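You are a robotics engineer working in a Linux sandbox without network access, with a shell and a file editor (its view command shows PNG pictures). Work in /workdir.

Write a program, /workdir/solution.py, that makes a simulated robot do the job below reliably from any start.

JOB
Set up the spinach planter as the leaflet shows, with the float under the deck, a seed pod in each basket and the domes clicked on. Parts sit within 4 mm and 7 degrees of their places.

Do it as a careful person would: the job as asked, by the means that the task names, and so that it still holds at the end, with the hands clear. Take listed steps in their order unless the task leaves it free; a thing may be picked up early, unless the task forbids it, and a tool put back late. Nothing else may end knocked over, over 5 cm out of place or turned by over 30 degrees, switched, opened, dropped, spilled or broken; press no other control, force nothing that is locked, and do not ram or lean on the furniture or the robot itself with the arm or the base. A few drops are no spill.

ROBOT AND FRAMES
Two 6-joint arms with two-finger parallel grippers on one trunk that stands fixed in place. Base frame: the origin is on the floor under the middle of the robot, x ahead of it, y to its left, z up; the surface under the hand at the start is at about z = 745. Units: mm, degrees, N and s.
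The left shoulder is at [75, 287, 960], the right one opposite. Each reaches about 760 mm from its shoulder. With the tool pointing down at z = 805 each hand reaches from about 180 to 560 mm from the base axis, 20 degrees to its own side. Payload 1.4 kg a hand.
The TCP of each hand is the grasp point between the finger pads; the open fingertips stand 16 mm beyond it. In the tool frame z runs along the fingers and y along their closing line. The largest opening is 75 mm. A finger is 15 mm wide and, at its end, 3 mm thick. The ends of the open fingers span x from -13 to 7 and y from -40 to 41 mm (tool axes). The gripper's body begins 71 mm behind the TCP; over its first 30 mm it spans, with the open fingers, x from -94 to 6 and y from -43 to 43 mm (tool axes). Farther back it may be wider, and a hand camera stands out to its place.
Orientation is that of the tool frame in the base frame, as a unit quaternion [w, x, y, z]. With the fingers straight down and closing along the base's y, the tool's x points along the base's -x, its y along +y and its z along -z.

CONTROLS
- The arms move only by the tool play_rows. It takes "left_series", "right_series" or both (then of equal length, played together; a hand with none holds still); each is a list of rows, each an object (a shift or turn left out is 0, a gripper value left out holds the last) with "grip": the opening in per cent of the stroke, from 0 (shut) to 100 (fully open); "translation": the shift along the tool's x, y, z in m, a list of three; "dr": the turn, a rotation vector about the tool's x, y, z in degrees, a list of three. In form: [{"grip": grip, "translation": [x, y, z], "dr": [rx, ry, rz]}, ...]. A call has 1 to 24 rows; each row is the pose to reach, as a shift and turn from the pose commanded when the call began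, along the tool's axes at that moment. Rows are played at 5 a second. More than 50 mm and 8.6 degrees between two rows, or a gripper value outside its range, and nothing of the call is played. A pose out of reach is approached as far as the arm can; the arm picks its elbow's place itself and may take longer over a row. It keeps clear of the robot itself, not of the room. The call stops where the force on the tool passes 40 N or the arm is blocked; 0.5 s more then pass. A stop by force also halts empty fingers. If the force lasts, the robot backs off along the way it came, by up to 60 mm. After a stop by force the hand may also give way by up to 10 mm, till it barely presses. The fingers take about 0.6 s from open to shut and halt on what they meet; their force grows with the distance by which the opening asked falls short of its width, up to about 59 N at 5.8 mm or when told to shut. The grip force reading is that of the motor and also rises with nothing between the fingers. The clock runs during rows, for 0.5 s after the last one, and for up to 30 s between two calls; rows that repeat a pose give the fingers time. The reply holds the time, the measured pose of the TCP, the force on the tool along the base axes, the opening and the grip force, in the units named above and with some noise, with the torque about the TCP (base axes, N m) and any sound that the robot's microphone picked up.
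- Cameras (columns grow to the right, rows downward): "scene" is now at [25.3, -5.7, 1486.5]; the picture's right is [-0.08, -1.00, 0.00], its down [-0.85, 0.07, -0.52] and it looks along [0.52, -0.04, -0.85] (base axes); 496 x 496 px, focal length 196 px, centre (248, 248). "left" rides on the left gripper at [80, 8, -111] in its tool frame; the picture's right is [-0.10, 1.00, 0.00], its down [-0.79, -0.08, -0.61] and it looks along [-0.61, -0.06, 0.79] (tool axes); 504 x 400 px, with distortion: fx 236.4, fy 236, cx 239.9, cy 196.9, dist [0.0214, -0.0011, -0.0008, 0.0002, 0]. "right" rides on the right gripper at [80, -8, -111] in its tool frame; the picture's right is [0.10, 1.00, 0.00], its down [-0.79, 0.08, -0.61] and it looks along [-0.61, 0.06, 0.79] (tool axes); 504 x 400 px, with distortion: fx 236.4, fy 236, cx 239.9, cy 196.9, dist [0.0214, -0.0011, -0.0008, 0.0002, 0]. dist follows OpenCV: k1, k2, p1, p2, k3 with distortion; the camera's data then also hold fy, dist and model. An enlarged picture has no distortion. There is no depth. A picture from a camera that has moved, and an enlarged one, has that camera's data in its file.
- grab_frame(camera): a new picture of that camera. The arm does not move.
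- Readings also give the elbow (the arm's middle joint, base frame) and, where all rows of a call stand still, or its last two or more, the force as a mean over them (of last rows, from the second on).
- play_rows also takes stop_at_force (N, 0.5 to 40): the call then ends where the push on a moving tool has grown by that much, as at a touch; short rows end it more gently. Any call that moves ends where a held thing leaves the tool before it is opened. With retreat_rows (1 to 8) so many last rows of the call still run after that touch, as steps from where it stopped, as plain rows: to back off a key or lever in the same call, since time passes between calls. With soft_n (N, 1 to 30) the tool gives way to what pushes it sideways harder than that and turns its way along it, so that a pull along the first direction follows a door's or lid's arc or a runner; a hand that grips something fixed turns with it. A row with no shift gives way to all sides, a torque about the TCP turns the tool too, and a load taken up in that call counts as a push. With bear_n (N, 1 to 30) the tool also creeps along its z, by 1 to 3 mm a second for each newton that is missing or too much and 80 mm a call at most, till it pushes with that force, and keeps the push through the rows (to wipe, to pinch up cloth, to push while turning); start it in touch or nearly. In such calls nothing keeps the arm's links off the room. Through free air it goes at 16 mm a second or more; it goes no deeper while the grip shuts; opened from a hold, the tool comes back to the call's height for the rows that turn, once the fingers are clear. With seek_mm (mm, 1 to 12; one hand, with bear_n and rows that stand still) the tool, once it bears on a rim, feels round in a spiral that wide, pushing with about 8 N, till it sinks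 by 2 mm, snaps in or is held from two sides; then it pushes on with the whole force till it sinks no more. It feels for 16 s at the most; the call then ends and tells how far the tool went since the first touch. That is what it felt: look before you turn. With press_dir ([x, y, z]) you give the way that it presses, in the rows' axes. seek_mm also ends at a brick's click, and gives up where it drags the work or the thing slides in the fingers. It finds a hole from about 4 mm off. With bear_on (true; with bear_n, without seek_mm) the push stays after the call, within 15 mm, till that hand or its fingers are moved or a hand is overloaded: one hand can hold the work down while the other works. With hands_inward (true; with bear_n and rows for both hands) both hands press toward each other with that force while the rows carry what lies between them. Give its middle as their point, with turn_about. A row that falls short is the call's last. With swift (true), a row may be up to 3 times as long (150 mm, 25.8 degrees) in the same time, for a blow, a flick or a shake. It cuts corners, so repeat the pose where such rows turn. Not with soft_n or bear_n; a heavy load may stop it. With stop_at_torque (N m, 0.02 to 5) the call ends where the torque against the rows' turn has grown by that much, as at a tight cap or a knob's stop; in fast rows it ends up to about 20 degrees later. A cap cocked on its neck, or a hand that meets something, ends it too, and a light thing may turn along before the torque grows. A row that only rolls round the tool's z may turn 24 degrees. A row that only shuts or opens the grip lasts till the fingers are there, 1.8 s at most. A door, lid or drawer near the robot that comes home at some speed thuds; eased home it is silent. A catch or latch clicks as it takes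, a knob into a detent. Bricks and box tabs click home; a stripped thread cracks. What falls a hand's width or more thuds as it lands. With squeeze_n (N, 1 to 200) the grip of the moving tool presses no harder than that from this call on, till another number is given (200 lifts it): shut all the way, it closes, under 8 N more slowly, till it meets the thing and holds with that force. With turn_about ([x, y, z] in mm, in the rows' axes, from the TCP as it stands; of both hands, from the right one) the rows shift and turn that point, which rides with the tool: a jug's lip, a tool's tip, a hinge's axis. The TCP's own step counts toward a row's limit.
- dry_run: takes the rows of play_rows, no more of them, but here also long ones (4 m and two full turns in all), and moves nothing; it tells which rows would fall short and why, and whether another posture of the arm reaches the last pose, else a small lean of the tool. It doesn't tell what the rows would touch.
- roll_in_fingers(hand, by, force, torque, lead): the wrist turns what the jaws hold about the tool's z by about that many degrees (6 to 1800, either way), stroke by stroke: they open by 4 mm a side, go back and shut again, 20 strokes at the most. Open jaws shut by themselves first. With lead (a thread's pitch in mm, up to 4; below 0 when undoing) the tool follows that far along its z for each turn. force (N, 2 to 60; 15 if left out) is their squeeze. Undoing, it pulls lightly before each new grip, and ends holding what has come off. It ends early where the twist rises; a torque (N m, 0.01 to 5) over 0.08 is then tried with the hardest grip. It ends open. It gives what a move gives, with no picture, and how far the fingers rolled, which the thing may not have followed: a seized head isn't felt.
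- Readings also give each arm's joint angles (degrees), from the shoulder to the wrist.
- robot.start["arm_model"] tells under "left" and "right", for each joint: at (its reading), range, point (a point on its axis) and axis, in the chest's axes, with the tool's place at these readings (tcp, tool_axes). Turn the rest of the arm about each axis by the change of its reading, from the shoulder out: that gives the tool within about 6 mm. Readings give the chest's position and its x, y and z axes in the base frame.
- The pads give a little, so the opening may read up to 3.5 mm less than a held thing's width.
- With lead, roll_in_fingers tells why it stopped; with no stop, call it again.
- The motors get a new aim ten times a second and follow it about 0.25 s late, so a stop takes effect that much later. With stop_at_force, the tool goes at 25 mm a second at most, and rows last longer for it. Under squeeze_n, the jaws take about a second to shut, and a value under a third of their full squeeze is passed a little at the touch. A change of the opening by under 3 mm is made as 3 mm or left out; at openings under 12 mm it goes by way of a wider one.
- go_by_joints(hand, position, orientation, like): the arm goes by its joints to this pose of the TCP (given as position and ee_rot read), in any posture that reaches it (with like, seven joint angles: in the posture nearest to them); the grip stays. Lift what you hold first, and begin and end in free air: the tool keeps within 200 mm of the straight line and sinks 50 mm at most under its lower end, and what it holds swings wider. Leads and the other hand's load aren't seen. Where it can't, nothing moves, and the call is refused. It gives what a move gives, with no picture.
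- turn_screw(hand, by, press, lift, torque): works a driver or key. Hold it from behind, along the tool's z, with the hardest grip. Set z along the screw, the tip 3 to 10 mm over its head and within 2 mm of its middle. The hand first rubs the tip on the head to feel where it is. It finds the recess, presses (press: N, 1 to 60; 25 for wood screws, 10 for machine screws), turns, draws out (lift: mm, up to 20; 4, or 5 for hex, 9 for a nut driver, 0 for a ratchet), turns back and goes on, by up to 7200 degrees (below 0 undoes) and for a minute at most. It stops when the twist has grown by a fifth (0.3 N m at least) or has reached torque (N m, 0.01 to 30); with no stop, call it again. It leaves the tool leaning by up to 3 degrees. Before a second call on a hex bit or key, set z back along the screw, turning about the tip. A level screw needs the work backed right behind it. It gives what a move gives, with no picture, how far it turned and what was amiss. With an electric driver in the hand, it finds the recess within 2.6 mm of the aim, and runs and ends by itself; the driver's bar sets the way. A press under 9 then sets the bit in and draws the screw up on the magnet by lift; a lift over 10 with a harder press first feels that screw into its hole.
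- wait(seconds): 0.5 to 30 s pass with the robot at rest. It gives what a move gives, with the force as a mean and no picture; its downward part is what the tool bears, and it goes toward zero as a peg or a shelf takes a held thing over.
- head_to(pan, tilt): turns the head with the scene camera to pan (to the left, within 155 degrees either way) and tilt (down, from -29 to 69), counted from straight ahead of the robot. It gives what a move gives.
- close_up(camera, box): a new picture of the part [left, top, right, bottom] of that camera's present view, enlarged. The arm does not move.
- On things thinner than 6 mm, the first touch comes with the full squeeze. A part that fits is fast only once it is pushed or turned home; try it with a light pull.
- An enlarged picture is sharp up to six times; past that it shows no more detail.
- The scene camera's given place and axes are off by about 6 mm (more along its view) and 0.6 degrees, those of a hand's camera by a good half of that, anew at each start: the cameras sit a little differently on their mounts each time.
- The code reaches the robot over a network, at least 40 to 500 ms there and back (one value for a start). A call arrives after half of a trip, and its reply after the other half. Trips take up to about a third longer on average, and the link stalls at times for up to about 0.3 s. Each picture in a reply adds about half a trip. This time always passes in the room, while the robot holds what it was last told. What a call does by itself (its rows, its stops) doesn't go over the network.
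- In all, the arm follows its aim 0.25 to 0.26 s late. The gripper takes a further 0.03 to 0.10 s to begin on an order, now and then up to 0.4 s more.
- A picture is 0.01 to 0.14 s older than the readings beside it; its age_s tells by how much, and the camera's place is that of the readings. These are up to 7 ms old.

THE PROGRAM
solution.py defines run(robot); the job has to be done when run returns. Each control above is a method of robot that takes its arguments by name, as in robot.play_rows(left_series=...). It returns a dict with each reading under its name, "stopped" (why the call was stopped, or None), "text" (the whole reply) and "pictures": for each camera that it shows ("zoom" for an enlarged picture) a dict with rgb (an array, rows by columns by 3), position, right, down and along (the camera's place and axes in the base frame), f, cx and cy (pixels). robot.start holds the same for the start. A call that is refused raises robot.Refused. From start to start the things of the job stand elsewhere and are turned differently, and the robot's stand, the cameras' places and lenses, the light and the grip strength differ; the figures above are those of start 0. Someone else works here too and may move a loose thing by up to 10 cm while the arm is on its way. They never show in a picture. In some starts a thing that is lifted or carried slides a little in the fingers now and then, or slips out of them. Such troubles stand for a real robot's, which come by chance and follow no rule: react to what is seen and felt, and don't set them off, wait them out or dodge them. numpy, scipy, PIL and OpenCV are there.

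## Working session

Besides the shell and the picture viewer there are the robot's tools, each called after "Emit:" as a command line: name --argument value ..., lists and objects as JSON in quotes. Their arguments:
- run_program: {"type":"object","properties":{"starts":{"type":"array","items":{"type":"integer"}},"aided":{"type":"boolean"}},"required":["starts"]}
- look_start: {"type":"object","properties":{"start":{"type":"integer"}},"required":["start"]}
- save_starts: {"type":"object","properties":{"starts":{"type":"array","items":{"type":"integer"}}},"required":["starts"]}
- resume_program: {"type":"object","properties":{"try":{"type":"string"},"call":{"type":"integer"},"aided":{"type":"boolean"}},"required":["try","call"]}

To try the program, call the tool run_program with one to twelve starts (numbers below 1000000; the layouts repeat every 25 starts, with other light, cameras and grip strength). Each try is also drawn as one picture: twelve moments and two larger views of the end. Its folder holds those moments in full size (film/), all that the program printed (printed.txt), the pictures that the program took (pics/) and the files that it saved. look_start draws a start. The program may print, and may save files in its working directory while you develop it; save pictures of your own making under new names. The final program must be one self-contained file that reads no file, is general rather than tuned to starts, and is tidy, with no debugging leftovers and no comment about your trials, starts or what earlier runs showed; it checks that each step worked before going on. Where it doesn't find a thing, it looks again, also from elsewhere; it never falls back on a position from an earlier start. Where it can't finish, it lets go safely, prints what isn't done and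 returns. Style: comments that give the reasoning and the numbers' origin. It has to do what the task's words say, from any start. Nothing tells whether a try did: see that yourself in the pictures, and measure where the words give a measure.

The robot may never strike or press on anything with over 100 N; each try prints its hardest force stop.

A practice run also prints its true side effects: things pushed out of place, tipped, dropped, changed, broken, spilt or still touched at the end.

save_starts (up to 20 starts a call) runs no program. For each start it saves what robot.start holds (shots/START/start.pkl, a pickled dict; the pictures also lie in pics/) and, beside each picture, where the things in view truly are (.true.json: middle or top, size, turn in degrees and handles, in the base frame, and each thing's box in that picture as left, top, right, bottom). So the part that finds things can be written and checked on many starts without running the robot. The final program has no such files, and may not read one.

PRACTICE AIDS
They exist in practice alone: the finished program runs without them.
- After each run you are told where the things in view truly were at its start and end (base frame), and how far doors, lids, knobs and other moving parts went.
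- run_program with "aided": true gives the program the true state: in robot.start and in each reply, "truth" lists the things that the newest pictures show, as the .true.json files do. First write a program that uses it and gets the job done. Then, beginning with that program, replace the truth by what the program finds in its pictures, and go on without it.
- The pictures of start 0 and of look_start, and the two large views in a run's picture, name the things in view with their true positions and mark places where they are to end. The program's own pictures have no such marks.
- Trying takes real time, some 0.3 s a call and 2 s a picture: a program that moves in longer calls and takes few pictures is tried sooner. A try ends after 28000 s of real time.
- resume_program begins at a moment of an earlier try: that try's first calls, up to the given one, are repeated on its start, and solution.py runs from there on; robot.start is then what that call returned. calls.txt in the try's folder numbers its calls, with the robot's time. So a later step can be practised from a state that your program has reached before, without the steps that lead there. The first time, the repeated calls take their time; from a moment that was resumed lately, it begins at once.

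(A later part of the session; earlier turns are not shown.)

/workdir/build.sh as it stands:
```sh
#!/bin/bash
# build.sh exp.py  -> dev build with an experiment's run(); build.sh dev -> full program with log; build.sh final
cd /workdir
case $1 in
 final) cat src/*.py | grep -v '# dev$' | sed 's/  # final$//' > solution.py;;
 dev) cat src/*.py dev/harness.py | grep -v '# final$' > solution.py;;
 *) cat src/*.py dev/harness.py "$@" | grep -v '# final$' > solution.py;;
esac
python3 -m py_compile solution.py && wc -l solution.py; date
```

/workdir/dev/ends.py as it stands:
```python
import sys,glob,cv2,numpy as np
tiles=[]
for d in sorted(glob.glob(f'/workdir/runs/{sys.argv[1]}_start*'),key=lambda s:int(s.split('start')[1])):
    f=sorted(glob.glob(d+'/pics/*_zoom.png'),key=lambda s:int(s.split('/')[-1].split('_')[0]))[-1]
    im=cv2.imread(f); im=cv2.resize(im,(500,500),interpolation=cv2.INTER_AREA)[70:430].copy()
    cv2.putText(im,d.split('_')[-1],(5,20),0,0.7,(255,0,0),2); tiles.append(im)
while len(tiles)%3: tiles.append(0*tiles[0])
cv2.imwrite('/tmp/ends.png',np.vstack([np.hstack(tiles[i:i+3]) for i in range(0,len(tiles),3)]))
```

```bash
cd /workdir && sed -n 1,330p src/70_job.py
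```

```text
# ---------------------------------------------------------------------------
# The job
# ---------------------------------------------------------------------------
ATTEMPTS = 24
# After a part has caught on a rim it is aimed anew, then off to each side in turn, in shares of its play.
DITHER = np.array([(0, 0, 0), (0, 0, 0), (1, 0, 0), (-1, 0, 0), (0, 1, 0), (0, -1, 0)])


class Job:
    def __init__(self, robot):
        self.arms = {hand: Arm(robot, hand) for hand in HANDS}
        self.robot, self.scene = robot, None
        self.origin = None  # the pose from which the last part was taken
        self.letdowns = []  # the spots at which picking or setting down has failed
        self.tried = []     # the grasps that were used for the present seat

    # -- getting about ------------------------------------------------------
    def travel(self, arm, goal, opening=None, margin=22, park_other=True):
        """Take an arm to these joint angles by a clear route, the other arm out of the way."""
        other = self.arms[OTHER[arm.hand]]
        if park_other:
            self.park(other)
        if not arm.aim_known:
            arm.take_aim()
        way = route(arm, goal, max(opening or 0, arm.opening), self.scene.room(more=other.solids() + other.burden()), margin)
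        note("route", arm.hand, len(way), [forward(arm.hand, q)[:3, 3].round() for q in way[1:]]) if arm.held else 0  # dev
        arm.follow(arm.paced(way, 30 if arm.held else 40), opening)

    def park(self, arm):
        arm.local = np.eye(4)
        if not arm.parked:
            self.travel(arm, arm.berth, margin=35, park_other=False)

    def check(self, seat=None):
        for arm in self.arms.values():
            self.park(arm)
        return self.scene.check(seat)

    # -- getting to know the scene and the arms -----------------------------
    def prepare(self):
        for arm in self.arms.values():
            arm.follow(arm.paced([arm.q, arm.berth], 40))
        self.scene = Scene(self.robot)
        for arm in self.arms.values():
            # Further rounds take every other posture, so that one misleading view cannot spoil them all.
            if not any(self.calibrate(arm, some) for some in (slice(None), slice(0, None, 2), slice(1, None, 2), slice(None))):
                raise Trouble(f"the {arm.hand} hand's camera does not show the tank")

    def calibrate(self, arm, some):
        """Look at the tank from the postures that tell most about the arm's errors, and fit those."""
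        scene, tank = self.scene, self.scene.tank
        decks = [thing for thing in scene.loose if thing.shape is DECK]
        target = Group([(TANK, np.eye(4))] + [(DECK, inv(tank) @ deck.pose) for deck in decks])
        middle, room, postures = apply(tank, (40, 0, 50)), scene.room(), []
        arm.forget()
        for roll, side, lean, distance in product((-100, -50, 0, 50, 100), (-30, 0, 30), (-40, -20, 0, 20), (260, 340)):
            R = turn(Z * heading(middle - BASE[arm.hand])) @ turn(vec(side, lean, 0)) @ tool_axes(roll)
            q = inverse(arm.hand, pose(middle - R @ (arm.mount[:3, 3] + distance * unit(vec(-0.25, 0, 1))), R))
            if arm.slack(q) > 8 and room.gaps(arm.balls(q, 75)).min() > 45:
                postures.append((q, arm.sensitivity(q, arm.camera(q), tank)[0] / vec(0.6, 0.6, 0.6, 0.15, 0.15, 0.15)[:, None]))
        postures = postures[some]
        for _ in range(min(11, len(postures))):
            gains = [np.linalg.slogdet(np.eye(6) + J @ arm.covariance @ J.T)[1] - 0.004 * abs(q - arm.q).max() for q, J in postures]
            self.travel(arm, postures.pop(int(np.argmax(gains)))[0], 75, margin=45)
            view, starts = arm.look(), [tank]
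            if len(arm.sightings) < 3:
                rolled = [pose(view.eye, turn(view.pose[:3, 2] * roll)) @ shifted(tank, -view.eye) for roll in range(-8, 9, 2)]
                starts = [slide(view, target, T, 40, 2)[0] for T in rolled]
            prior = np.linalg.inv(4 * arm.doubt(view.angles, tank))
            for _ in range(2):  # the deck looks much the same one hole farther along, so that is tried too
                fit = max((Fit(view, target, tank, prior, T, (8, 6, 4, 2.5, 2, 2)) for T in starts), key=lambda f: f.count)
                starts = [fit.pose @ pose(holes * (HOLES_Y[0] - HOLES_Y[1]) * Y) for holes in (0, -1, 1)]
            note("calib", arm.hand, fit.count, round(fit.support, 2), round(fit.weakest, 2), gap(tank, fit.pose))  # dev
            if fit.support > 0.7:
                arm.learn(view, fit, tank)
            if len(arm.sightings) == 7:
                break
        # All this is void if someone has moved the tank or the deck meanwhile.
        self.check()
        scene.survey()
        moves = [gap(tank, scene.tank)] + [gap(deck.pose, scene.last_seen[DECK]) for deck in decks]
        note(arm.errors, moves)  # dev
        return len(arm.sightings) >= 5 and all(norm(move[:3]) < 1.5 for move in moves)

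    # -- looking ------------------------------------------------------------
    def find_again(self, arm, thing):
        """The part as the hand camera shows it now; its neighbours are listed anew as well."""
        scene, shape, found = self.scene, thing.shape, []
        long = shape in (DECK, BAR, POST)
        view = arm.look(None if long else thing.middle + corners((-60, -60, 0), (60, 60, 1)), 0)
        if not long or shape is POST and thing.pose[2, 2] < 0.5:
            found = scene.search(view, thing)
        same = [t for t, quality in found if t.shape is shape and quality > 0.55 + norm(t.middle - thing.middle) / 400]
        same.sort(key=lambda t: norm(t.middle - thing.middle))
        if not same:  # what is long, or has no wood behind it, is found by its edges alone
            view.blockers = scene.before(thing)
            prior = spread((1.5, 1.5, 1), (0.6, 0.6, 1)) if scene.in_holder(thing) else spread((8, 8, 1.5), (0.5, 1, 2) if long else 2)
            starts = [(T, T if long else slide(view, shape, T, 12 * view.scale(thing.middle))[0]) for T in scene.levels(thing)]
            fit = max((Fit(view, shape, T, prior, start, (8, 6, 4, 2.5, 2)) for T, start in starts), key=lambda f: f.support)
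            note("edges", shape.name, round(fit.support, 2), round(fit.weakest, 2), fit.count, gap(thing.pose, fit.pose), off_truth(shape, fit.pose))  # dev
            same = by_its_cap(view, thing) or [Thing(shape, fit.pose)] * (fit.weakest > 0.35 if long else fit.support > 0.7)
        if same and shape is DOME:
            same[0] = Thing(DOME, by_its_rim(view, same[0].pose))
        keep("again", view, shape, same[0].pose if same else thing.pose, arm)  # dev
        note("again", [(round(q, 2), off_truth(t.shape, t.pose)) for t, q in found])  # dev
        if not same:
            raise Trouble(f"the {shape.name} is not where it was seen")
        scene.loose.remove(thing)
        for neighbour in [t for t, quality in found if quality > 0.8] + same[:1]:
            scene.merge(neighbour)
        return same[0]

    def still_there(self, arm, thing):
        """A last look from close by, as someone may have moved the part."""
        view = arm.look(thing.points if thing.shape not in (DECK, BAR, POST) else None)
        view.blockers = self.scene.before(thing)
        fit = Fit(view, thing.shape, thing.pose, spread(1.5, 1.5 if thing.shape is not POST else 0.5), reaches=(8, 5, 3, 2))
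        keep("close", view, thing.shape, fit.pose, arm)  # dev
        note("close", round(fit.support, 2), round(fit.weakest, 2), fit.count, round(fit.surprise, 1), gap(thing.pose, fit.pose), off_truth(thing.shape, fit.pose))  # dev
        if fit.support < 0.45 and not by_its_cap(view, thing):
            raise Trouble(f"the {thing.shape.name} is no longer under the hand")

    def see_held(self, arm, view, close):
        """Refit the held part's pose in the fingers, from `close` by or from the head.

        Mostly the part is where it was gripped, and the picture adds little. It is taken to have
        slid or swung between the pads only if its edges fit clearly better so.
        """
        shape, tool, error = arm.held.shape, arm.tool, 0.3 if close else 0.7  # mm to which the view knows the tool
        model = Rim(arm.held.pose[1, :2]) if shape is DOME else shape
        expected, axes, pad = tool @ arm.held.pose, np.kron(np.eye(2), tool[:3, :3]), tool @ pose(PAD)
        still = axes @ arm.held_doubt @ axes.T + np.linalg.inv(spread(error, error / 5))
        depth = depth_doubt(view, expected[:3, 3])
        if shape is DOME:  # its pinched rim is neither quite round nor flat, and its smooth wall creeps on the pads
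            depth = depth + np.linalg.inv(spread(0.8, 1.3))
            still = still + axes @ np.diag(vec(2.5, 0, 2.5, 0, 0, 0) ** 2) @ axes.T
        fit = best = Fit(view, model, expected, np.linalg.inv(still + depth), reaches=(5, 3, 2, 2))
        keep("held", view, shape, fit.pose, arm) if fit.samples < (12 if shape is POST else 20) else 0  # dev
        if fit.samples < (12 if shape is POST else 20):
            note("held unseen", fit.samples, off_truth(shape, expected))  # dev
            return
        starts, reach = [(expected, (14, 10, 6, 4, 2.5, 2))], 1
        if fit.weakest < 0.5:
            coarse, reach = view.coarse(pad[:3, 3], 1.0), 2
            swung = [pad @ pose(R=turn(Y * degrees)) @ inv(pad) @ expected for degrees in range(-40, 41, 4)]
            tried = sorted((slide(coarse, shape, T, 14 * coarse.scale(pad[:3, 3])) for T in swung), key=lambda s: -s[1])
            starts += [(T, (6, 4, 2.5, 2)) for T, _ in tried[:3]] + [(T, starts[0][1]) for T in swung[::2] if shape is DOME]
        slid = still + reach ** 2 * np.linalg.inv(spread_about(pad, expected, (5, 1, 5), (3, 8, 3)))
        other = max((Fit(view, model, expected, np.linalg.inv(slid + depth), *start) for start in starts),
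                    key=lambda f: (f.support + f.weakest) * min(f.samples / fit.samples + 0.3, 1) - f.surprise / 100)
        note("held", round(fit.support, 2), round(fit.weakest, 2), fit.count, round(fit.surprise, 1), gap(expected, fit.pose), "slid", round(other.support, 2), round(other.weakest, 2), gap(expected, other.pose), off_truth(shape, fit.pose))  # dev
        better = other.support + other.weakest > fit.support + fit.weakest + 0.3 or fit.surprise > other.surprise + 12
        # A post mirrors the wood, so that even its true pose fits only fairly.
        doubtful = fit.support < 0.4 if shape is POST else close or fit.support < 0.6 or fit.weakest < 0.25
        if better and doubtful and other.support > 0.75 and other.count > fit.samples / 2:
            best = other
            note("TAKEN as slid", off_truth(shape, best.pose))  # dev
        keep("held", view, shape, best.pose, arm)  # dev
        if shape is DOME and best.weakest < 0.3:  # with one side of its rim lost against white, its size says little
            depth = depth + depth_doubt(view, expected[:3, 3], 0.03)
        if best.support > 0.5:
            T, doubt = best.with_doubt(still if best is fit else slid, UNMODELLED + depth)
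            arm.held, arm.held_doubt = Thing(shape, inv(tool) @ T), axes.T @ doubt @ axes
        elif shape not in (DECK, BAR, POST) and fit.samples >= 30 and (shape is DOME or max(fit.support, other.support) < 0.35):
            raise BadGrip(f"the {shape.name} is not seen where the fingers should have it")
        if shape is DOME and angle(arm.held.pose[:3, 2], tool[:3, :3].T @ expected[:3, 2]) > 6:
            raise BadGrip("the dome has tipped in the fingers")

    def backdrop(self, shape):
        """The solids against which a held part's edges are not trusted."""
        return [] if shape in (DECK, BAR, DOME) else self.scene.solids()

    def glance_at_held(self, arm):
        """By the hand's own camera, which cannot make out what is right before it, as a post's top is."""
        points = arm.held.points
        view = arm.look(apply(arm.tool, np.vstack([points[points[:, 2] > -60], PAD])))
        view.fingers += self.backdrop(arm.held.shape)
        self.see_held(arm, view, True)

    def take_bearings(self, arm):
        """The calibration leaves up to 3 mm. The hand camera's sight of the planter removes that, for this posture."""
        tank = self.scene.tank
        if arm.camera(arm.angles)[2, 3] < tank[2, 3] + TANK_HEIGHT + 30:  # from so low the rim does not show
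            return
        view = arm.look()
        view.blockers, doubt = arm.burden(), 4 * arm.doubt(view.angles, tank)
        fit = Fit(view, self.scene.planter(), tank, np.linalg.inv(doubt), reaches=(8, 6, 4, 2.5, 2))
        keep("bearings", view, TANK, fit.pose, arm)  # dev
        before = arm.tool @ pose(PAD)  # dev
        if fit.support > 0.65 and fit.count > 40:
            arm.local = tank @ inv(fit.with_doubt(doubt, depth_doubt(view, apply(arm.tool, PAD), 0.004))[0]) @ arm.local
        note("bearings", round(fit.support, 2), round(fit.weakest, 2), fit.count, gap(before, arm.tool @ pose(PAD)), arm.held and off_truth(arm.held.shape, arm.tool @ arm.held.pose))  # dev
        if fit.support < 0.3 and fit.samples > 60:
            raise Trouble("the tank is not under the hand")

    def oversee(self, arm):
        """By the scene camera: how far the tank has been moved, and where a long part is beside it."""
        scene = self.scene
        view = scene.tank_view(np.vstack([solid.points for solid in arm.burden()] + [arm.tool[:3, 3]]))
        view.blockers = arm.solids() + arm.burden()
        moved = scene.find_tank(view) if len(Trace(view, scene.planter(), scene.tank).points) > 50 else 0.0
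        if arm.held and arm.held.shape in (DECK, BAR):
            view.blockers, view.fingers = scene.assembly(TANK.walls), arm.solids()
            self.see_held(arm, view, False)
        elif arm.held:  # dev
            view.blockers, view.fingers = scene.assembly(), arm.solids()  # dev
            keep("over", view, arm.held.shape, arm.tool @ arm.held.pose, arm)  # dev
        return moved

    # -- picking ------------------------------------------------------------
    def plan(self, seat, things, gently=True):
        """The best (arm, thing, grasp, stance) for bringing one of these things to a seat.

        If there is none, the fingers may push the small parts beside it out of their way, and come
        20 mm into the upright wall that stands for the leaflet, which truly leans back.
        """
        scene, best, limit = self.scene, None, np.inf
        grasps = [g._replace(cost=g.cost + 2 * sum(alike(g.pose, T) for T in self.tried)) for g in grasps_of(seat.shape)]
        small = [] if gently else [thing for thing in scene.loose if thing.shape in (BASKET, POD, DOME)]
        places = {hand: placing(arm, seat, scene.tank, grasps, scene.room()) for hand, arm in self.arms.items()}
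        picks = [(arm, thing, picking(arm, thing, grasps, scene.room(small + [thing], clutter_back=0 if gently else 20)))
                 for arm in self.arms.values() for thing in things]
        for arm, thing, pick in picks:
            limit, i = best_grasp(pick, places[arm.hand], limit)
            if i is not None:
                best = arm, thing, grasps[i], pick.best(i)
        # A part that lies the wrong way up for both hands is passed from one to the other. Which height
        # the first hand takes decides whether the second has room, so each height is tried.
        own, heights = np.array([g.cost for g in grasps]) / 2 + 8, np.round([apply(g.pose, PAD)[2] / 8 for g in grasps])
        for arm, thing, pick in picks if isinstance(seat.shape, Lathe) and limit > 14 else ():
            for height in np.unique(heights):
                order = [i for i in np.argsort(own + pick.bounds.min(1)) if heights[i] == height][:20]
                for i in sorted(order, key=lambda i: own[i] + pick.best(i).cost)[:2 if best else 12]:
                    first = own[i] + pick.best(i).cost
                    for cost, _ in second_grasps(grasps[i], places[OTHER[arm.hand]])[:1] if first < limit else ():
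                        if first + cost < limit:
                            limit, best = first + cost, (arm, thing, grasps[i], pick.best(i))
        if best is None and gently:
            return self.plan(seat, things, False)
        # Failing that, any grasp will do: the part is then set down where it is easier to take.
        for arm, thing, pick in picks if isinstance(seat.shape, Lathe) and best is None else ():
            for i in np.argsort(own + pick.bounds.min(1))[:60]:
                if own[i] + pick.best(i).cost < limit:
                    limit, best = own[i] + pick.best(i).cost, (arm, thing, grasps[i], pick.best(i))
        if best is None:
            raise Trouble(f"no way to bring a {seat.shape.name} to its place")
        note("plan", best[0].hand, round(limit, 1), best[1].middle, "tilt", round(angle(best[1].pose[:3, 2], Z)), "q", best[0].roughly(best[3].tool).round(), best[3].opening, "hold", apply(best[2].pose, PAD), round(angle(best[2].pose[:3, 2], -Z)))  # dev
        return best

    def letdowns_at(self, point):
        return sum(norm(spot - point) < 15 for spot in self.letdowns)

    def candidates(self, shape):
        """The parts of one kind that have let the hand down least often."""
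        if all(self.letdowns_at(thing.middle) >= 3 for thing in self.scene.loose if thing.shape is shape):
            self.sweep(shape)
        counts = {thing: self.letdowns_at(thing.middle) for thing in self.scene.loose if thing.shape is shape}
        if not counts:
            raise Trouble(f"no {shape.name} is in sight")
        return [thing for thing, count in counts.items() if count == min(counts.values())]

    def sweep(self, shape):
        """Look for a part with the hand cameras, from all over the bench and within what was taken for clutter too."""
        scene, known = self.scene, [thing.middle for thing in self.scene.loose]
        for arm in self.arms.values() if isinstance(shape, Lathe) else ():
            for x, y in ((280, 470), (430, 470), (430, 250), (280, 250), (280, 30), (430, 30)):
                at = vec(x, y * SIDE[arm.hand], 950)
                q = arm.roughly(pose(at, tool_axes(heading(at - BASE[arm.hand]), 5)))
                if arm.slack(q) > 2 and scene.room().gaps(arm.balls(q, 75)).min() > 20:
                    self.travel(arm, q, 75)
                    new = [thing for thing, quality in scene.search(arm.look(), everywhere=True)
                           if quality > 0.6 and all(norm(thing.middle - middle) > 22 for middle in known)]
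                    for thing in new:
                        scene.merge(thing)
                    if any(thing.shape is shape for thing in new):
                        return

    def pick(self, seat):
        shape = seat.shape
        arm, thing, grasp, stance = self.plan(seat, self.candidates(shape))
        self.letdowns.append(thing.middle)
        try:
            # The hand camera is best at placing the part from close to the posture in which it is taken.
            for _ in range(3):
                self.travel(arm, arm.solve(backed(stance.tool, STANDOFF)), stance.opening)
                arm, thing, grasp, stance = self.plan(seat, [self.find_again(arm, thing)])
                step = gap(arm.tool, backed(stance.tool, STANDOFF))
                if norm(step[:3]) < 20 and norm(step[3:]) < 18:
                    break
            else:
                self.travel(arm, arm.solve(backed(stance.tool, STANDOFF)), stance.opening)
            arm.glide(backed(stance.tool, STANDOFF - 10), backed(stance.tool, 32), grip=stance.opening)
            self.still_there(arm, thing)
        finally:  # should another attempt be needed, it comes from another side
            self.tried.append(grasp.pose)
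        # Gripped rightly, a round part reads 0.5 to 3 mm less than its width; more means that it is askew.
        self.take(arm, shape, grasp, stance.tool, len(self.tried) / 2 - 0.2 if isinstance(shape, Lathe) else 4)
        self.origin = thing.pose
        self.scene.loose.remove(thing)
        arm.glide(shifted(stance.tool, rise_of(thing, self.scene.room()) * Z), speed=8)
        self.letdowns.pop()
        return arm

    def take(self, arm, shape, grasp, tool, excess=4, squeeze=None):
        """Go in and shut the fingers on a part for which `tool` is the right pose."""
        arm.glide(tool, speed=8)
        note("reach", gap(tool @ pose(PAD), arm.tool @ pose(PAD)))  # dev
        if norm(apply(arm.tool, PAD) - apply(tool, PAD)) > 8:
            raise Trouble(f"the fingers met something on their way to the {shape.name}")
        arm.settle(tool, PAD, vec(2.5, 2.5, 2, 3, 3, 1.5 if shape in (DECK, BAR) else 3), 3)
        arm.grip(0, squeeze_n=squeeze or shape.squeeze)
        note("grip", gap(tool @ pose(PAD), arm.tool @ pose(PAD)), "width", arm.opening, round(grasp.width))  # dev
        if not -6 < arm.opening - grasp.width < excess:
            raise Trouble(f"the fingers closed to {arm.opening:.0f} mm on the {shape.name}")
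        # The pads centre the part between them and square it; along their faces it stays as it stood.
        off = gap(pose(PAD), inv(arm.tool) @ tool @ pose(PAD)) * (1, 0, 1, 0, 1, 0)
        arm.held, arm.held_width = Thing(shape, nudged(pose(PAD), off) @ pose(-PAD) @ inv(grasp.pose)), arm.opening
        arm.held_doubt = np.linalg.inv(spread_about(pose(PAD), arm.held.pose, (1, 0.5, 1), (1, 1.5, 1)))

    def hand_over(self, giver, seat):
        """Pass the held part to the other hand, over the board behind the tank."""
        scene, taker, shape = self.scene, self.arms[OTHER[giver.hand]], seat.shape
        place = placing(taker, seat, scene.tank, grasps_of(shape), scene.room())
        first = Grasp(inv(giver.held.pose), giver.opening, 0)
        tool, grasp = meeting(giver, taker, second_grasps(first, place), scene.room(), apply(scene.tank, (110, 0, 180)))
        self.travel(giver, giver.solve(tool))
        self.glance_at_held(giver)
        tool = giver.tool @ giver.held.pose @ grasp.pose
```

```bash
cd /workdir && sed -n 330,668p src/70_job.py; python3 /tmp/unused.py
```

```text
        tool = giver.tool @ giver.held.pose @ grasp.pose
        note("meet", tool[:3, 3], giver.q, taker.solve(tool), "hold", apply(grasp.pose, PAD), round(angle(grasp.pose[:3, 2], -Z)))  # dev
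        self.travel(taker, taker.solve(backed(tool, STANDOFF)), grasp.width + 18, park_other=False)
        # So far from where they were calibrated, the arms disagree by some millimetres: the taker looks itself.
        T = giver.tool @ giver.held.pose
        view = taker.look(apply(T, shape.skin), 35)
        view.blockers = giver.solids()
        fit = Fit(view, shape, T, spread(3, 2), reaches=(8, 6, 4, 2.5, 2))
        keep("passed", view, shape, fit.pose, taker)  # dev
        note("passed", round(fit.support, 2), round(fit.weakest, 2), fit.count, gap(T, fit.pose), off_truth(shape, fit.pose))  # dev
        if fit.support > 0.5 and fit.count > 20:
            tool = fit.with_doubt(np.linalg.inv(fit.prior), depth_doubt(view, T[:3, 3], 0.03))[0] @ grasp.pose
        taker.glide(backed(tool, 30))
        self.take(taker, shape, grasp, tool)
        taker.held_doubt = 4 * taker.held_doubt
        giver.held = None
        giver.grip(first.width + 14)
        giver.back_off(50)
        self.park(giver)
        return taker

    # -- placing ------------------------------------------------------------
    def orient(self, arm, seat):
        """Choose which way the held part is to face in its seat, as round ones may face any way.

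        Returns the height and the opening at which to let go, or None if the hand cannot get there.
        """
        scene, held = self.scene, arm.held
        # Less reach is asked for than in planning, as the part never sits in the fingers quite as planned.
        stance = placing(arm, seat, scene.tank, [Grasp(inv(held.pose), arm.opening + 1, 0)], scene.room(), 30).best(0)
        if stance.tool is None:
            return None
        T = inv(scene.tank @ seat.pose) @ stance.tool @ held.pose
        arm.held = Thing(held.shape, held.pose @ pose(R=T[:3, :3].T))
        return T[2, 3], stance.opening

    def tool_for(self, arm, T):
        """The tool's pose that puts the held part at T in the tank's frame."""
        return self.scene.tank @ T @ inv(arm.held.pose)

    def lookout(self, arm, seat):
        """A posture beside the seat at which the held part shows against wood; rather behind the tank,
        where a part that slips out stays on the bench."""
        view, room, solids, options = copy(arm.whole), self.scene.room(), self.scene.solids(), []
        view.pose, view.fingers = arm.mount, hand_solids(arm.opening)
        points = apply(arm.held.pose, Trace(view, arm.held.shape, arm.held.pose).points)
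        for aside, along, up in product((0, 60, 80, 105, 130, -60, -80), (0, -50, 50), (HOVER, HOVER + 20)):
            tool = self.tool_for(arm, shifted(seat.gates[0], (aside, along, up)))
            q = arm.roughly(tool)
            if len(points) and arm.slack(q) > 2 and room.gaps(arm.balls(q, arm.opening)).min() > 10:
                eye = apply(tool, view.eye)
                lost = np.any([solid.hides(eye, 3 * apply(tool, points) - 2 * eye) for solid in solids], 0).mean()
                options.append((5 * lost + (abs(aside) + abs(along)) / 100 + (aside < 0) + up / 50 + arm.strain(q) / 2, tool))
        return arm.solve(min(options, key=lambda o: o[0])[1] if options else self.tool_for(arm, shifted(seat.gates[0], HOVER * Z)))

    def miss(self, arm, T):
        """By how much the ends of the held part lie beside and above where pose T has them."""
        ends = arm.held.shape.ends
        off = apply(inv(self.scene.tank) @ arm.tool @ arm.held.pose, ends) - apply(T, ends)
        return np.hypot(off[:, 0], off[:, 1]).max(), off[:, 2].max()

    def catches(self, arm, T, allowed):
        """Lower the part to T; the soft arm stops short where it catches."""
        arm.glide(self.tool_for(arm, T), speed=6)
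        if arm.held.shape in (DECK, BAR):  # a long part swings in the fingers instead
            self.oversee(arm)
        note("lower", np.round(self.miss(arm, T), 1), arm.reply[arm.hand + "_force"], off_truth(arm.held.shape, arm.tool @ arm.held.pose))  # dev
        return self.miss(arm, T)[1] > allowed

    def lower(self, arm, seat, T):
        # A dome that still stops on its basket's rim, 7 mm short, mostly slips on once it is let go or pressed.
        # So does a post that binds 30 mm or more deep in its socket; pulling it out would drag the tank.
        allowed = max(4.5 + 6.5 * (seat.shape is DOME or seat.play > 5), (seat.rim or 0) - 30 - (T - seat.pose)[2, 3])
        if self.catches(arm, T, allowed) or self.miss(arm, T)[0] > seat.play + 4:
            aside, short = self.miss(arm, T)
            raise Caught(f"the {seat.shape.name} ended {short:.0f} mm above and {aside:.0f} mm beside its place")

    def wiggle(self, arm, tool, radius=4):
        """Two small circles, bearing on a rim with 2 or 3 N: a part drops in from about so far off."""
        steps = np.arange(19)
        radii = radius * np.minimum(1, np.minimum(steps + 1, steps[::-1]) / 3)
        arm.follow([arm.solve(shifted(tool, turn(Z * 40 * k) @ X * r)) for k, r in zip(steps, radii)])
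        note("wiggled", gap(tool, arm.tool), arm.held and off_truth(arm.held.shape, arm.tool @ arm.held.pose))  # dev

    def line_up(self, arm, seat, gate):
        long = seat.shape in (DECK, BAR)
        tolerance = vec(seat.play / 2, seat.play / 2, 2, 0.6 if long else 1, 1, 0.3 if long else 5)
        for _ in range(3):
            arm.settle(self.tool_for(arm, gate), arm.held.pose[:3, 3], tolerance)
            moved = self.oversee(arm)
            note("lined", np.round(self.miss(arm, gate), 1), round(moved, 1))  # dev
            if moved > 8:
                raise Trouble("the tank has been moved")
            if not 0.7 * seat.play < self.miss(arm, gate)[0] < 8:
                break
        if self.miss(arm, gate)[0] > seat.play + 2 or self.miss(arm, gate)[1] > 5:
            raise Trouble(f"the {seat.shape.name} does not come into line")

    def place(self, arm, seat, aside):
        if not self.orient(arm, seat) and isinstance(seat.shape, Lathe):
            arm = self.hand_over(arm, seat)
        if self.orient(arm, seat):
            self.travel(arm, self.lookout(arm, seat))
            self.glance_at_held(arm)
            self.oversee(arm)
        way = self.orient(arm, seat)
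        if not way:
            raise BadGrip(f"the {seat.shape.name} sits askew in the fingers")
        note("place", "q", arm.q.round(), way)  # dev
        self.insert(arm, seat._replace(pose=shifted(seat.pose, aside), gates=[shifted(T, aside) for T in seat.gates]), *way)

    def insert(self, arm, seat, drop, opening):
        """Bring the held part down through its gates, and let go `drop` mm above its seat."""
        gates = seat.gates
        self.travel(arm, arm.solve(self.tool_for(arm, shifted(gates[0], HOVER * Z))), margin=8)
        arm.glide(self.tool_for(arm, gates[0]), speed=8)
        if seat.play < 5:
            if seat.shape not in (DECK, BAR) and abs(seat.pose[0, 3]) < 50:  # these hide the tank from the hand camera
                self.take_bearings(arm)
            self.line_up(arm, seat, gates[0])
        for above, gate in zip(gates, gates[1:]):
            self.lower(arm, seat, shifted(above, (gate - above)[2, 3] * Z))
            self.line_up(arm, seat, gate)
        if seat.rim:
            past = shifted(seat.pose, max(seat.rim - 6, drop) * Z)
            if self.catches(arm, past, 3):  # a pinched dome has 1 mm of play, and is seldom over 3 mm off
                self.wiggle(arm, self.tool_for(arm, past), 2.4 if seat.shape is DOME else 4)
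            if seat.rim - 14 > drop:  # a post that gets so deep is in its socket, and the hand follows where that leads
                self.lower(arm, seat._replace(play=6), shifted(seat.pose, (seat.rim - 14) * Z))
                aside = (inv(self.scene.tank) @ arm.tool @ arm.held.pose - seat.pose)[:3, 3] * (1, 1, 0)
                seat = seat._replace(pose=shifted(seat.pose, aside * (norm(aside) > 3)))
        self.lower(arm, seat, shifted(seat.pose, drop * Z))
        self.let_go(arm, opening)

    def let_go(self, arm, opening):
        """The fingers first open just a little, so that a part that was under strain stays between them."""
        self.scene.last_seen[arm.held.shape], self.scene.left, arm.held = arm.tool @ arm.held.pose, arm.burden(), None
        arm.grip(min(arm.opening + 5, opening), opening)
        arm.back_off(STANDOFF)

    def click_home(self, seat, allowed):
        """Press a dome down with shut fingertips till it clicks, which takes about 15 N.

        Returns False, without pressing, if its top stands more than `allowed` mm high: it is askew then.
        """
        def askew():
            arm.glide(shifted(tool, -4 * Z), speed=5)
            note("touch", arm.hand, arm.q.round(), gap(tool @ pose(TIP), arm.tool @ pose(TIP)), in_tank(DOME, scene.tank @ seat.pose))  # dev
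            return (apply(arm.tool, TIP) - apply(tool, TIP))[2] > allowed

        scene, top = self.scene, seat.shape.height * Z
        # At a lean of 10 degrees the push runs through the wrist's axis. The lower corner of the tips touches.
        tips = [grasp_at(top, tool_axes(0, lean), 0, abs(lean - 10) / 15, TIP) for lean in range(5, 41, 5)]
        room = scene.room()
        choices = [(tip.cost + stances.best(i).cost, arm, stances.best(i).tool) for arm in self.arms.values()
                   for stances in [Stances(arm, DOME, scene.tank @ seat.pose, tips, room, 20, [(3, 0, 0)])]
                   for i, tip in enumerate(tips)]
        _, arm, tool = min(choices, key=lambda choice: choice[0])
        if tool is None:
            raise Trouble("no way to press the dome")
        tool = inv(scene.tank) @ shifted(tool, -3 * Z)
        self.travel(arm, arm.solve(scene.tank @ shifted(tool, 25 * Z)), 0)
        if self.oversee(arm) > 8:
            raise Trouble("the tank has been moved")
        self.take_bearings(arm)
        tool, clicks = scene.tank @ tool, arm.clicks
        arm.glide(shifted(tool, 6 * Z), speed=8)
        arm.settle(shifted(tool, 6 * Z), TIP, vec(1.5, 1.5, 2, 3, 3, 5))
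        if askew():
            self.wiggle(arm, shifted(tool, -2 * Z))
            if askew():
                arm.glide(shifted(tool, 25 * Z))
                return False
        q = arm.solve(shifted(tool, -2 * Z))
        for forces in ((4, 8, 12, 15), (18,), (21,), (24,), (27,)):
            arm.follow([q] * len(forces), push=forces)
            note("push", forces[-1], gap(tool @ pose(TIP), arm.tool @ pose(TIP)), arm.reply[arm.hand + "_force"], off_truth(seat.shape, scene.tank @ seat.pose))  # dev
            if arm.clicks > clicks:
                break
        arm.follow([q] * 3, push=np.array([2, 1, 0]) * forces[-1] / 3, rest=0)
        arm.glide(shifted(tool, 25 * Z))
        return True

    def lift_off(self, seat):
        """Take a dome that sits askew off its basket and set it down. The pod keeps it near its seat."""
        scene = self.scene
        arm, _, grasp, stance = self.plan(seat, [Thing(DOME, scene.tank @ shifted(seat.pose, 3 * Z))])
        self.travel(arm, arm.solve(backed(stance.tool, STANDOFF)), stance.opening)
        if self.oversee(arm) > 3:
            raise Trouble("the tank has been moved")
        self.take(arm, DOME, grasp, stance.tool, 8, squeeze=8)  # pinched hard, it would clamp the basket's neck
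        arm.glide(shifted(stance.tool, 35 * Z), speed=6)
        self.put_down(arm)

    # -- when things go wrong -----------------------------------------------
    def draw_back(self):
        """Free the hands: empty ones back along the fingers, one that holds a part upwards."""
        for arm in sorted(self.arms.values(), key=lambda arm: bool(arm.held)):
            arm.aim_known = False  # a stop of one arm may reset the other's commanded pose too
            if not arm.parked:
                if not arm.held and arm.opening > 3 and arm.reply[arm.hand + "_gripper_force"] > 4:
                    arm.grip(arm.opening + 14)
                up = rise_of(Thing(arm.held.shape, arm.tool @ arm.held.pose), self.scene.room()) if arm.held else 0
                if up and arm.slack(arm.roughly(shifted(arm.tool, up * Z))) > 1:
                    arm.glide(shifted(arm.tool, up * Z), speed=8)
                else:
                    arm.back_off(50)

    def put_down(self, arm):
        """Set the held part down: a long one back where it came from if that is free, others
        on a free spot of the board that is well within reach, upright if they can be."""
        scene, shape = self.scene, arm.held.shape
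        arm.local, home = np.eye(4), [self.origin] * (shape in (DECK, BAR, POST))
        axes = [self.origin[:3, :3]] if shape in (DECK, BAR) else [
            turn(Z * yaw) @ turn(Y * tilt) for tilt in POSTURES[shape][::-1 if shape is POST else 1]
            for yaw in range(0, 360, 45 if tilt % 180 else 360)]
        near = self.origin[:3, 3] if home else BASE[arm.hand] + 330 * X
        spots = sorted(apply(scene.board.pose, [(x, y, 0) for x in range(-120, 131, 50) for y in range(-330, 331, 55)]),
                       key=lambda spot: norm(spot - near))
        poses = [pose(spot - R @ shape.middle * (1, 1, 0) - (shape.balls[:, :3] @ R[2] - shape.balls[:, 3]).min() * Z, R)
                 for R in axes for spot in spots]
        room = scene.room()
        for T in home + poses:
            in_holder = T is self.origin and scene.in_holder(Thing(shape, T))
            free = in_holder or room.gaps(balls_at(T, shape.balls))[2:].min() > (2 if T is self.origin else 25)
            if free and self.letdowns_at(T[:3, 3]) < 2:
                at = inv(scene.tank) @ T
                spot = (Seat(shape, at, [shifted(at, 45 * Z)], 1.7, (2, 5), 40) if in_holder else
                        Seat(shape, at, [shifted(at, 15 * Z)], 8, (2, 5, 8)))
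                way = self.orient(arm, spot)
                if way:
                    self.letdowns.append(T[:3, 3])
                    self.insert(arm, spot, *way)
                    return self.letdowns.pop()
        raise Trouble(f"no free spot for the {shape.name}")

    # -- the leaflet's steps ------------------------------------------------
    def seats(self):
        """The seats in the leaflet's order. Each is worked out from how the parts before it have come to sit."""
        def seat(shape, T, heights, play, drops, rim=None):
            return Seat(shape, T, [shifted(T, height * Z) for height in heights], play, drops, rim)

        def fitted(shape):
            return [thing.pose for thing in self.scene.fitted if thing.shape is shape]

        yield seat(FLOAT, pose((0, FLOAT_Y, FLOOR_Z)), (70, 16), 2.5, (2, 4, 7), 13)
        # The deck goes over the float's rod first, wherever that stands, and then into the tank's rim.
        rod = apply(fitted(FLOAT)[0], FLOAT.height * Z) - FLOAT_Y * Y
        yield Seat(DECK, pose(LEDGE_Z * Z), [pose(rod + 4 * Z), pose((0, 0, TANK_HEIGHT + 4))], 1.4, (0, 3), 8)
        # Each arm fills the row from its far end, so that it need not reach over what is there.
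        holes = [level(fitted(DECK)[0] @ pose(y * Y), 0) for y in HOLES_Y]
        for T in holes[::-1]:
            yield seat(BASKET, shifted(T, BASKET_Z * Z), (44,), 4, (3, 5, 7, 9))
        for T in holes[::-1]:
            yield seat(POD, shifted(T, POD_Z * Z), (55,), 4, (4, 7, 10, 13, 17, 22))
        for T in holes:
            yield seat(DOME, shifted(T, DOME_Z * Z), (22, 10), 2.2, (-2,), 6)
        for y in (SOCKET_Y, -SOCKET_Y):
            yield seat(POST, pose((0, y, POST_Z)), (55,), 1.7, (2, 5), 50)
        left, right = (apply(T, POST.height * Z) for T in fitted(POST))
        T = pose((left + right) / 2 * (1, 1, 0) + BAR_Z * Z, turn(Z * (heading(left - right) - 90)))
        yield seat(BAR, T, (29,), 1.5, (2, 5))

    def carrier(self):
        return next((arm for arm in self.arms.values() if arm.held), None)

    def clicks(self):
        return sum(arm.clicks for arm in self.arms.values())

    def aim(self, seat, caught):
        """How far beside its seat a part is aimed: a dome at its basket, and any part by turns."""
        under = [thing.pose - seat.pose for thing in self.scene.fitted if thing.shape is BASKET and seat.shape is DOME]
        rounds, step = divmod(caught, len(DITHER))
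        return seat.play * DITHER[step] * (1, 2.5)[rounds % 2] + min([D[:3, 3] * (1, 1, 0) for D in under], key=norm, default=0)

    def fill(self, seat):
        """Bring a part into its seat and see that it is there, taking what happens as it comes."""
        caught, failures, presses, lifts, clicks, upset, self.tried = 0, 0, 0, 0, self.clicks(), None, []
        for _ in range(ATTEMPTS):
            try:
                if upset:
                    self.draw_back()
                    if self.carrier() and not isinstance(upset, Caught):
                        self.check()
                upset = None
                if not self.carrier():
                    thing, failures = self.check(seat), 0
                    if thing and (seat.shape is not DOME or self.clicks() > clicks):
                        return self.scene.accept(thing)
                    if thing and presses < 2 and self.click_home(seat, 3.2 + 0.6 * lifts):
                        presses += 1
                    elif thing:
                        lifts, presses = lifts + 1, 0
                        self.lift_off(seat)
                    if thing:
                        continue
                    self.scene.survey()
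                    self.pick(seat)
                    clicks, presses = self.clicks(), 0
                if failures < (6 if seat.shape is POST else 4):
                    self.place(self.carrier(), seat, self.aim(seat, caught))
                else:  # a new grip may go better
                    self.put_down(self.carrier())
            except (Trouble, ValueError) as trouble:
                print(f"{trouble}; trying again")
                dev_trace(trouble)  # dev
                caught, upset = caught + isinstance(trouble, Caught), trouble
                failures += 6 if isinstance(trouble, BadGrip) else 1
        raise Trouble(f"a {seat.shape.name} is still not in its place")

    def give_up(self):
        """Leave nothing in the fingers and the hands clear, as far as that can be done."""
        for _ in range(8):
            try:
                self.draw_back()
                while self.carrier():
                    self.put_down(self.carrier())
                for arm in self.arms.values():
                    self.park(arm)
                return
            except (Trouble, ValueError) as trouble:
                print(trouble)


def run(robot):
    job = Job(robot)
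    try:
        dev_start(job) or job.prepare()  # dev
        job.prepare()  # final
        for seat in job.seats():
            if dev_skip(job, seat):  # dev
                continue  # dev
            job.fill(seat)
        print("The planter is set up.")
    except (Trouble, ValueError) as trouble:
        print(f"Giving up: {trouble}.")
        print("Not done:", ", ".join(shape.name for shape in job.scene.wanted) if job.scene else "everything")
        if job.scene:
            job.give_up()
unused attr rgb 177
unused local in_tank c 2643
unused local run _STATE 2679
unused local __getattr__ c 2601
unused local call c 2603
```

```bash
cd /workdir && sed -n 170,182p solution.py; grep -n "\.rgb" src/*.py dev/harness.py | head
```

```text
    return np.dstack([red + lost * np.clip((red - 228) / 12, 0, 1), green, blue])


class View:
    """One picture with its lens and the pose of its camera."""

    def __init__(self, picture):
        self.rgb = picture["rgb"]  # dev
        self.smooth = cv2.GaussianBlur(unclipped(picture["rgb"]), (0, 0), 0.6)
        self.size = vec(*self.smooth.shape[1::-1])
        self.f = vec(picture["f"], picture.get("fy", picture["f"]))
        self.centre = vec(picture["cx"], picture["cy"]) - 0.5  # to OpenCV's pixel centres
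        self.dist = np.asarray(picture.get("dist", np.zeros(5)), float)
src/20_vision.py:17:        self.rgb = picture["rgb"]  # dev
```

Emit:
run_program --starts '[121,69,21,71]' --aided true

```text
start 121: the program ran to its end; ended at 1030 s after 644 calls; force stops 0; side effects: none; picture: runs/042_start121/film.png
truly, at the start (base frame, mm): water float middle [630.0, -383.0, 792.0], turned 101.0 degrees; planter deck middle [516.0, 20.0, 775.0], turned -90.0 degrees; net basket middle [565.0, 427.0, 762.0], turned -139.0 degrees; spinach seed pod middle [489.0, 438.0, 776.0], turned -44.0 degrees; net basket middle [322.0, 279.0, 772.0], turned -4.0 degrees; spinach seed pod middle [547.0, 248.0, 788.0], turned 75.0 degrees; net basket middle [484.0, 250.0, 784.0], turned -73.0 degrees; spinach seed pod middle [660.0, 298.0, 788.0], turned 25.0 degrees; net basket middle [467.0, 341.0, 784.0], turned -39.0 degrees; spinach seed pod middle [558.0, 334.0, 788.0], turned -13.0 degrees; lamp post middle [616.0, -302.0, 857.0], turned -90.0 degrees; grow light bar middle [611.0, 20.0, 776.0], turned -90.0 degrees; grow dome middle [392.0, -238.0, 774.0], turned 92.0 degrees; grow dome middle [363.0, -334.0, 774.0], turned 76.0 degrees; grow dome middle [538.0, -329.0, 774.0], turned 74.0 degrees; grow dome middle [463.0, -256.0, 774.0], turned -134.0 degrees
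truly, at the end (base frame, mm): water float middle [416.0, -96.0, 808.0], turned 159.0 degrees; planter deck middle [416.0, 21.0, 827.0], turned -90.0 degrees; net basket middle [417.0, 128.0, 822.0], turned 123.0 degrees; spinach seed pod middle [415.0, -40.0, 830.0], turned -73.0 degrees; net basket middle [416.0, 16.0, 822.0], turned -5.0 degrees; spinach seed pod middle [417.0, 73.0, 830.0], turned 60.0 degrees; net basket middle [417.0, 72.0, 822.0], turned -43.0 degrees; spinach seed pod middle [417.0, 129.0, 830.0], turned -47.0 degrees; net basket middle [416.0, -39.0, 822.0], turned -38.0 degrees; spinach seed pod middle [417.0, 16.0, 830.0], turned -58.0 degrees; lamp post middle [416.0, -145.0, 877.0], turned -60.0 degrees; lamp post middle [416.0, 184.0, 877.0], turned -60.0 degrees; grow light bar middle [415.0, 19.0, 972.0], turned -90.0 degrees; grow dome middle [416.0, 16.0, 861.0], turned 90.0 degrees; grow dome middle [417.0, 128.0, 861.0], turned 90.0 degrees; grow dome middle [416.0, -39.0, 861.0], turned 89.0 degrees
The planter is set up.

start 69: the program ran to its end; ended at 1188 s after 761 calls; force stops 0; side effects: none; picture: runs/042_start69/film.png
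truly, at the start (base frame, mm): water float middle [472.0, -284.0, 804.0], turned 167.0 degrees; planter deck middle [466.0, 20.0, 775.0], turned -90.0 degrees; net basket middle [391.0, 357.0, 784.0], turned -7.0 degrees; net basket middle [274.0, 291.0, 772.0], turned 165.0 degrees; spinach seed pod middle [500.0, 438.0, 776.0], turned -88.0 degrees; net basket middle [348.0, 428.0, 772.0], turned -53.0 degrees; spinach seed pod middle [323.0, 362.0, 788.0], turned -56.0 degrees; net basket middle [577.0, 349.0, 784.0], turned 89.0 degrees; spinach seed pod middle [626.0, 270.0, 776.0], turned -28.0 degrees; lamp post middle [566.0, -228.0, 857.0], turned -90.0 degrees; lamp post middle [566.0, -302.0, 857.0], turned -90.0 degrees; grow light bar middle [561.0, 20.0, 776.0], turned -90.0 degrees; grow dome middle [334.0, -243.0, 774.0], turned 122.0 degrees; grow dome middle [491.0, -378.0, 769.0], turned -10.0 degrees; grow dome middle [421.0, -225.0, 774.0], turned -90.0 degrees; grow dome middle [367.0, -326.0, 774.0], turned -36.0 degrees
truly, at the end (base frame, mm): water float middle [366.0, -96.0, 808.0], turned -163.0 degrees; planter deck middle [366.0, 20.0, 827.0], turned -90.0 degrees; net basket middle [365.0, 14.0, 822.0], turned -37.0 degrees; spinach seed pod middle [365.0, 14.0, 830.0], turned -122.0 degrees; net basket middle [366.0, 71.0, 822.0], turned 155.0 degrees; spinach seed pod middle [366.0, 72.0, 830.0], turned -156.0 degrees; net basket middle [367.0, -42.0, 822.0], turned -71.0 degrees; spinach seed pod middle [367.0, -42.0, 830.0], turned -77.0 degrees; net basket middle [366.0, 127.0, 822.0], turned 81.0 degrees; spinach seed pod middle [367.0, 127.0, 830.0], turned -69.0 degrees; lamp post middle [366.0, -144.0, 877.0], turned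 -60.0 degrees; lamp post middle [366.0, 184.0, 877.0], turned -44.0 degrees; grow light bar middle [367.0, 19.0, 972.0], turned -90.0 degrees; grow dome middle [365.0, 14.0, 861.0], turned -145.0 degrees; grow dome middle [366.0, 71.0, 861.0], turned 155.0 degrees; grow dome middle [367.0, -42.0, 861.0], turned -55.0 degrees
the pod ended 35 mm above and 19 mm beside its place; trying again
the dome sits askew in the fingers; trying again
The planter is set up.

start 21: the program ran to its end; ended at 1062 s after 656 calls; force stops 0; side effects: none; picture: runs/042_start21/film.png
truly, at the start (base frame, mm): water float middle [630.0, -383.0, 792.0], turned 101.0 degrees; planter deck middle [516.0, 20.0, 775.0], turned -90.0 degrees; net basket middle [565.0, 427.0, 762.0], turned -139.0 degrees; spinach seed pod middle [489.0, 438.0, 776.0], turned -44.0 degrees; net basket middle [322.0, 279.0, 772.0], turned -4.0 degrees; spinach seed pod middle [547.0, 248.0, 788.0], turned 75.0 degrees; net basket middle [484.0, 250.0, 784.0], turned -73.0 degrees; spinach seed pod middle [660.0, 298.0, 788.0], turned 25.0 degrees; net basket middle [467.0, 341.0, 784.0], turned -39.0 degrees; spinach seed pod middle [558.0, 334.0, 788.0], turned -13.0 degrees; lamp post middle [616.0, -228.0, 857.0], turned -90.0 degrees; lamp post middle [616.0, -302.0, 857.0], turned -90.0 degrees; grow light bar middle [611.0, 20.0, 776.0], turned -90.0 degrees; grow dome middle [392.0, -238.0, 774.0], turned 92.0 degrees; grow dome middle [363.0, -334.0, 774.0], turned 76.0 degrees; grow dome middle [538.0, -329.0, 774.0], turned 74.0 degrees
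truly, at the end (base frame, mm): water float middle [415.0, -96.0, 808.0], turned -152.0 degrees; planter deck middle [416.0, 21.0, 827.0], turned -90.0 degrees; net basket middle [416.0, 129.0, 822.0], turned 120.0 degrees; spinach seed pod middle [418.0, -40.0, 830.0], turned -72.0 degrees; net basket middle [417.0, 16.0, 822.0], turned -1.0 degrees; spinach seed pod middle [416.0, 72.0, 830.0], turned 49.0 degrees; net basket middle [416.0, 73.0, 822.0], turned -43.0 degrees; spinach seed pod middle [416.0, 128.0, 830.0], turned -50.0 degrees; net basket middle [417.0, -40.0, 822.0], turned -38.0 degrees; spinach seed pod middle [418.0, 17.0, 830.0], turned -56.0 degrees; lamp post middle [416.0, -144.0, 877.0], turned -61.0 degrees; lamp post middle [416.0, 184.0, 877.0], turned -45.0 degrees; grow light bar middle [416.0, 21.0, 972.0], turned -90.0 degrees; grow dome middle [417.0, -40.0, 861.0], turned 93.0 degrees; grow dome middle [416.0, 129.0, 861.0], turned 78.0 degrees; grow dome middle [416.0, 73.0, 861.0], turned 104.0 degrees
The planter is set up.

start 71: the program ran to its end; ended at 1406 s after 762 calls; force stops 0; side effects: none; picture: runs/042_start71/film.png
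truly, at the start (base frame, mm): water float middle [630.0, -383.0, 792.0], turned 101.0 degrees; planter deck middle [516.0, 20.0, 775.0], turned -90.0 degrees; net basket middle [565.0, 427.0, 762.0], turned -139.0 degrees; spinach seed pod middle [489.0, 438.0, 776.0], turned -44.0 degrees; net basket middle [322.0, 279.0, 772.0], turned -4.0 degrees; spinach seed pod middle [547.0, 248.0, 788.0], turned 75.0 degrees; net basket middle [484.0, 250.0, 784.0], turned -73.0 degrees; spinach seed pod middle [660.0, 298.0, 788.0], turned 25.0 degrees; net basket middle [467.0, 341.0, 784.0], turned -39.0 degrees; spinach seed pod middle [558.0, 334.0, 788.0], turned -13.0 degrees; lamp post middle [616.0, -302.0, 857.0], turned -90.0 degrees; grow light bar middle [611.0, 20.0, 776.0], turned -90.0 degrees; grow dome middle [392.0, -238.0, 774.0], turned 92.0 degrees; grow dome middle [363.0, -334.0, 774.0], turned 76.0 degrees; grow dome middle [538.0, -329.0, 774.0], turned 74.0 degrees; grow dome middle [463.0, -256.0, 774.0], turned -134.0 degrees
truly, at the end (base frame, mm): water float middle [416.0, -95.0, 808.0], turned 160.0 degrees; planter deck middle [416.0, 21.0, 827.0], turned -90.0 degrees; net basket middle [416.0, 128.0, 822.0], turned 98.0 degrees; spinach seed pod middle [416.0, -41.0, 830.0], turned -89.0 degrees; net basket middle [416.0, 16.0, 822.0], turned -5.0 degrees; spinach seed pod middle [417.0, 73.0, 830.0], turned 60.0 degrees; net basket middle [417.0, 73.0, 822.0], turned -43.0 degrees; spinach seed pod middle [416.0, 128.0, 830.0], turned -68.0 degrees; net basket middle [416.0, -40.0, 822.0], turned -38.0 degrees; spinach seed pod middle [415.0, 17.0, 830.0], turned -56.0 degrees; lamp post middle [416.0, -144.0, 877.0], turned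 -60.0 degrees; lamp post middle [416.0, 184.0, 877.0], turned -45.0 degrees; grow light bar middle [416.0, 20.0, 972.0], turned -90.0 degrees; grow dome middle [416.0, 16.0, 861.0], turned 90.0 degrees; grow dome middle [416.0, 128.0, 861.0], turned -5.0 degrees; grow dome middle [416.0, -40.0, 861.0], turned 116.0 degrees
The planter is set up.
```

```bash
cd /workdir && python3 dev/ends.py 042 && rm -rf /tmp/src_042 && cp -r src /tmp/src_042 && ./build.sh final && cp solution.py /tmp/final_043.py && grep -n "dev\b\|note(\|keep(\|truth\|open(" solution.py | head
```

```text
2532 solution.py
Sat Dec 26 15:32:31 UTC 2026
```

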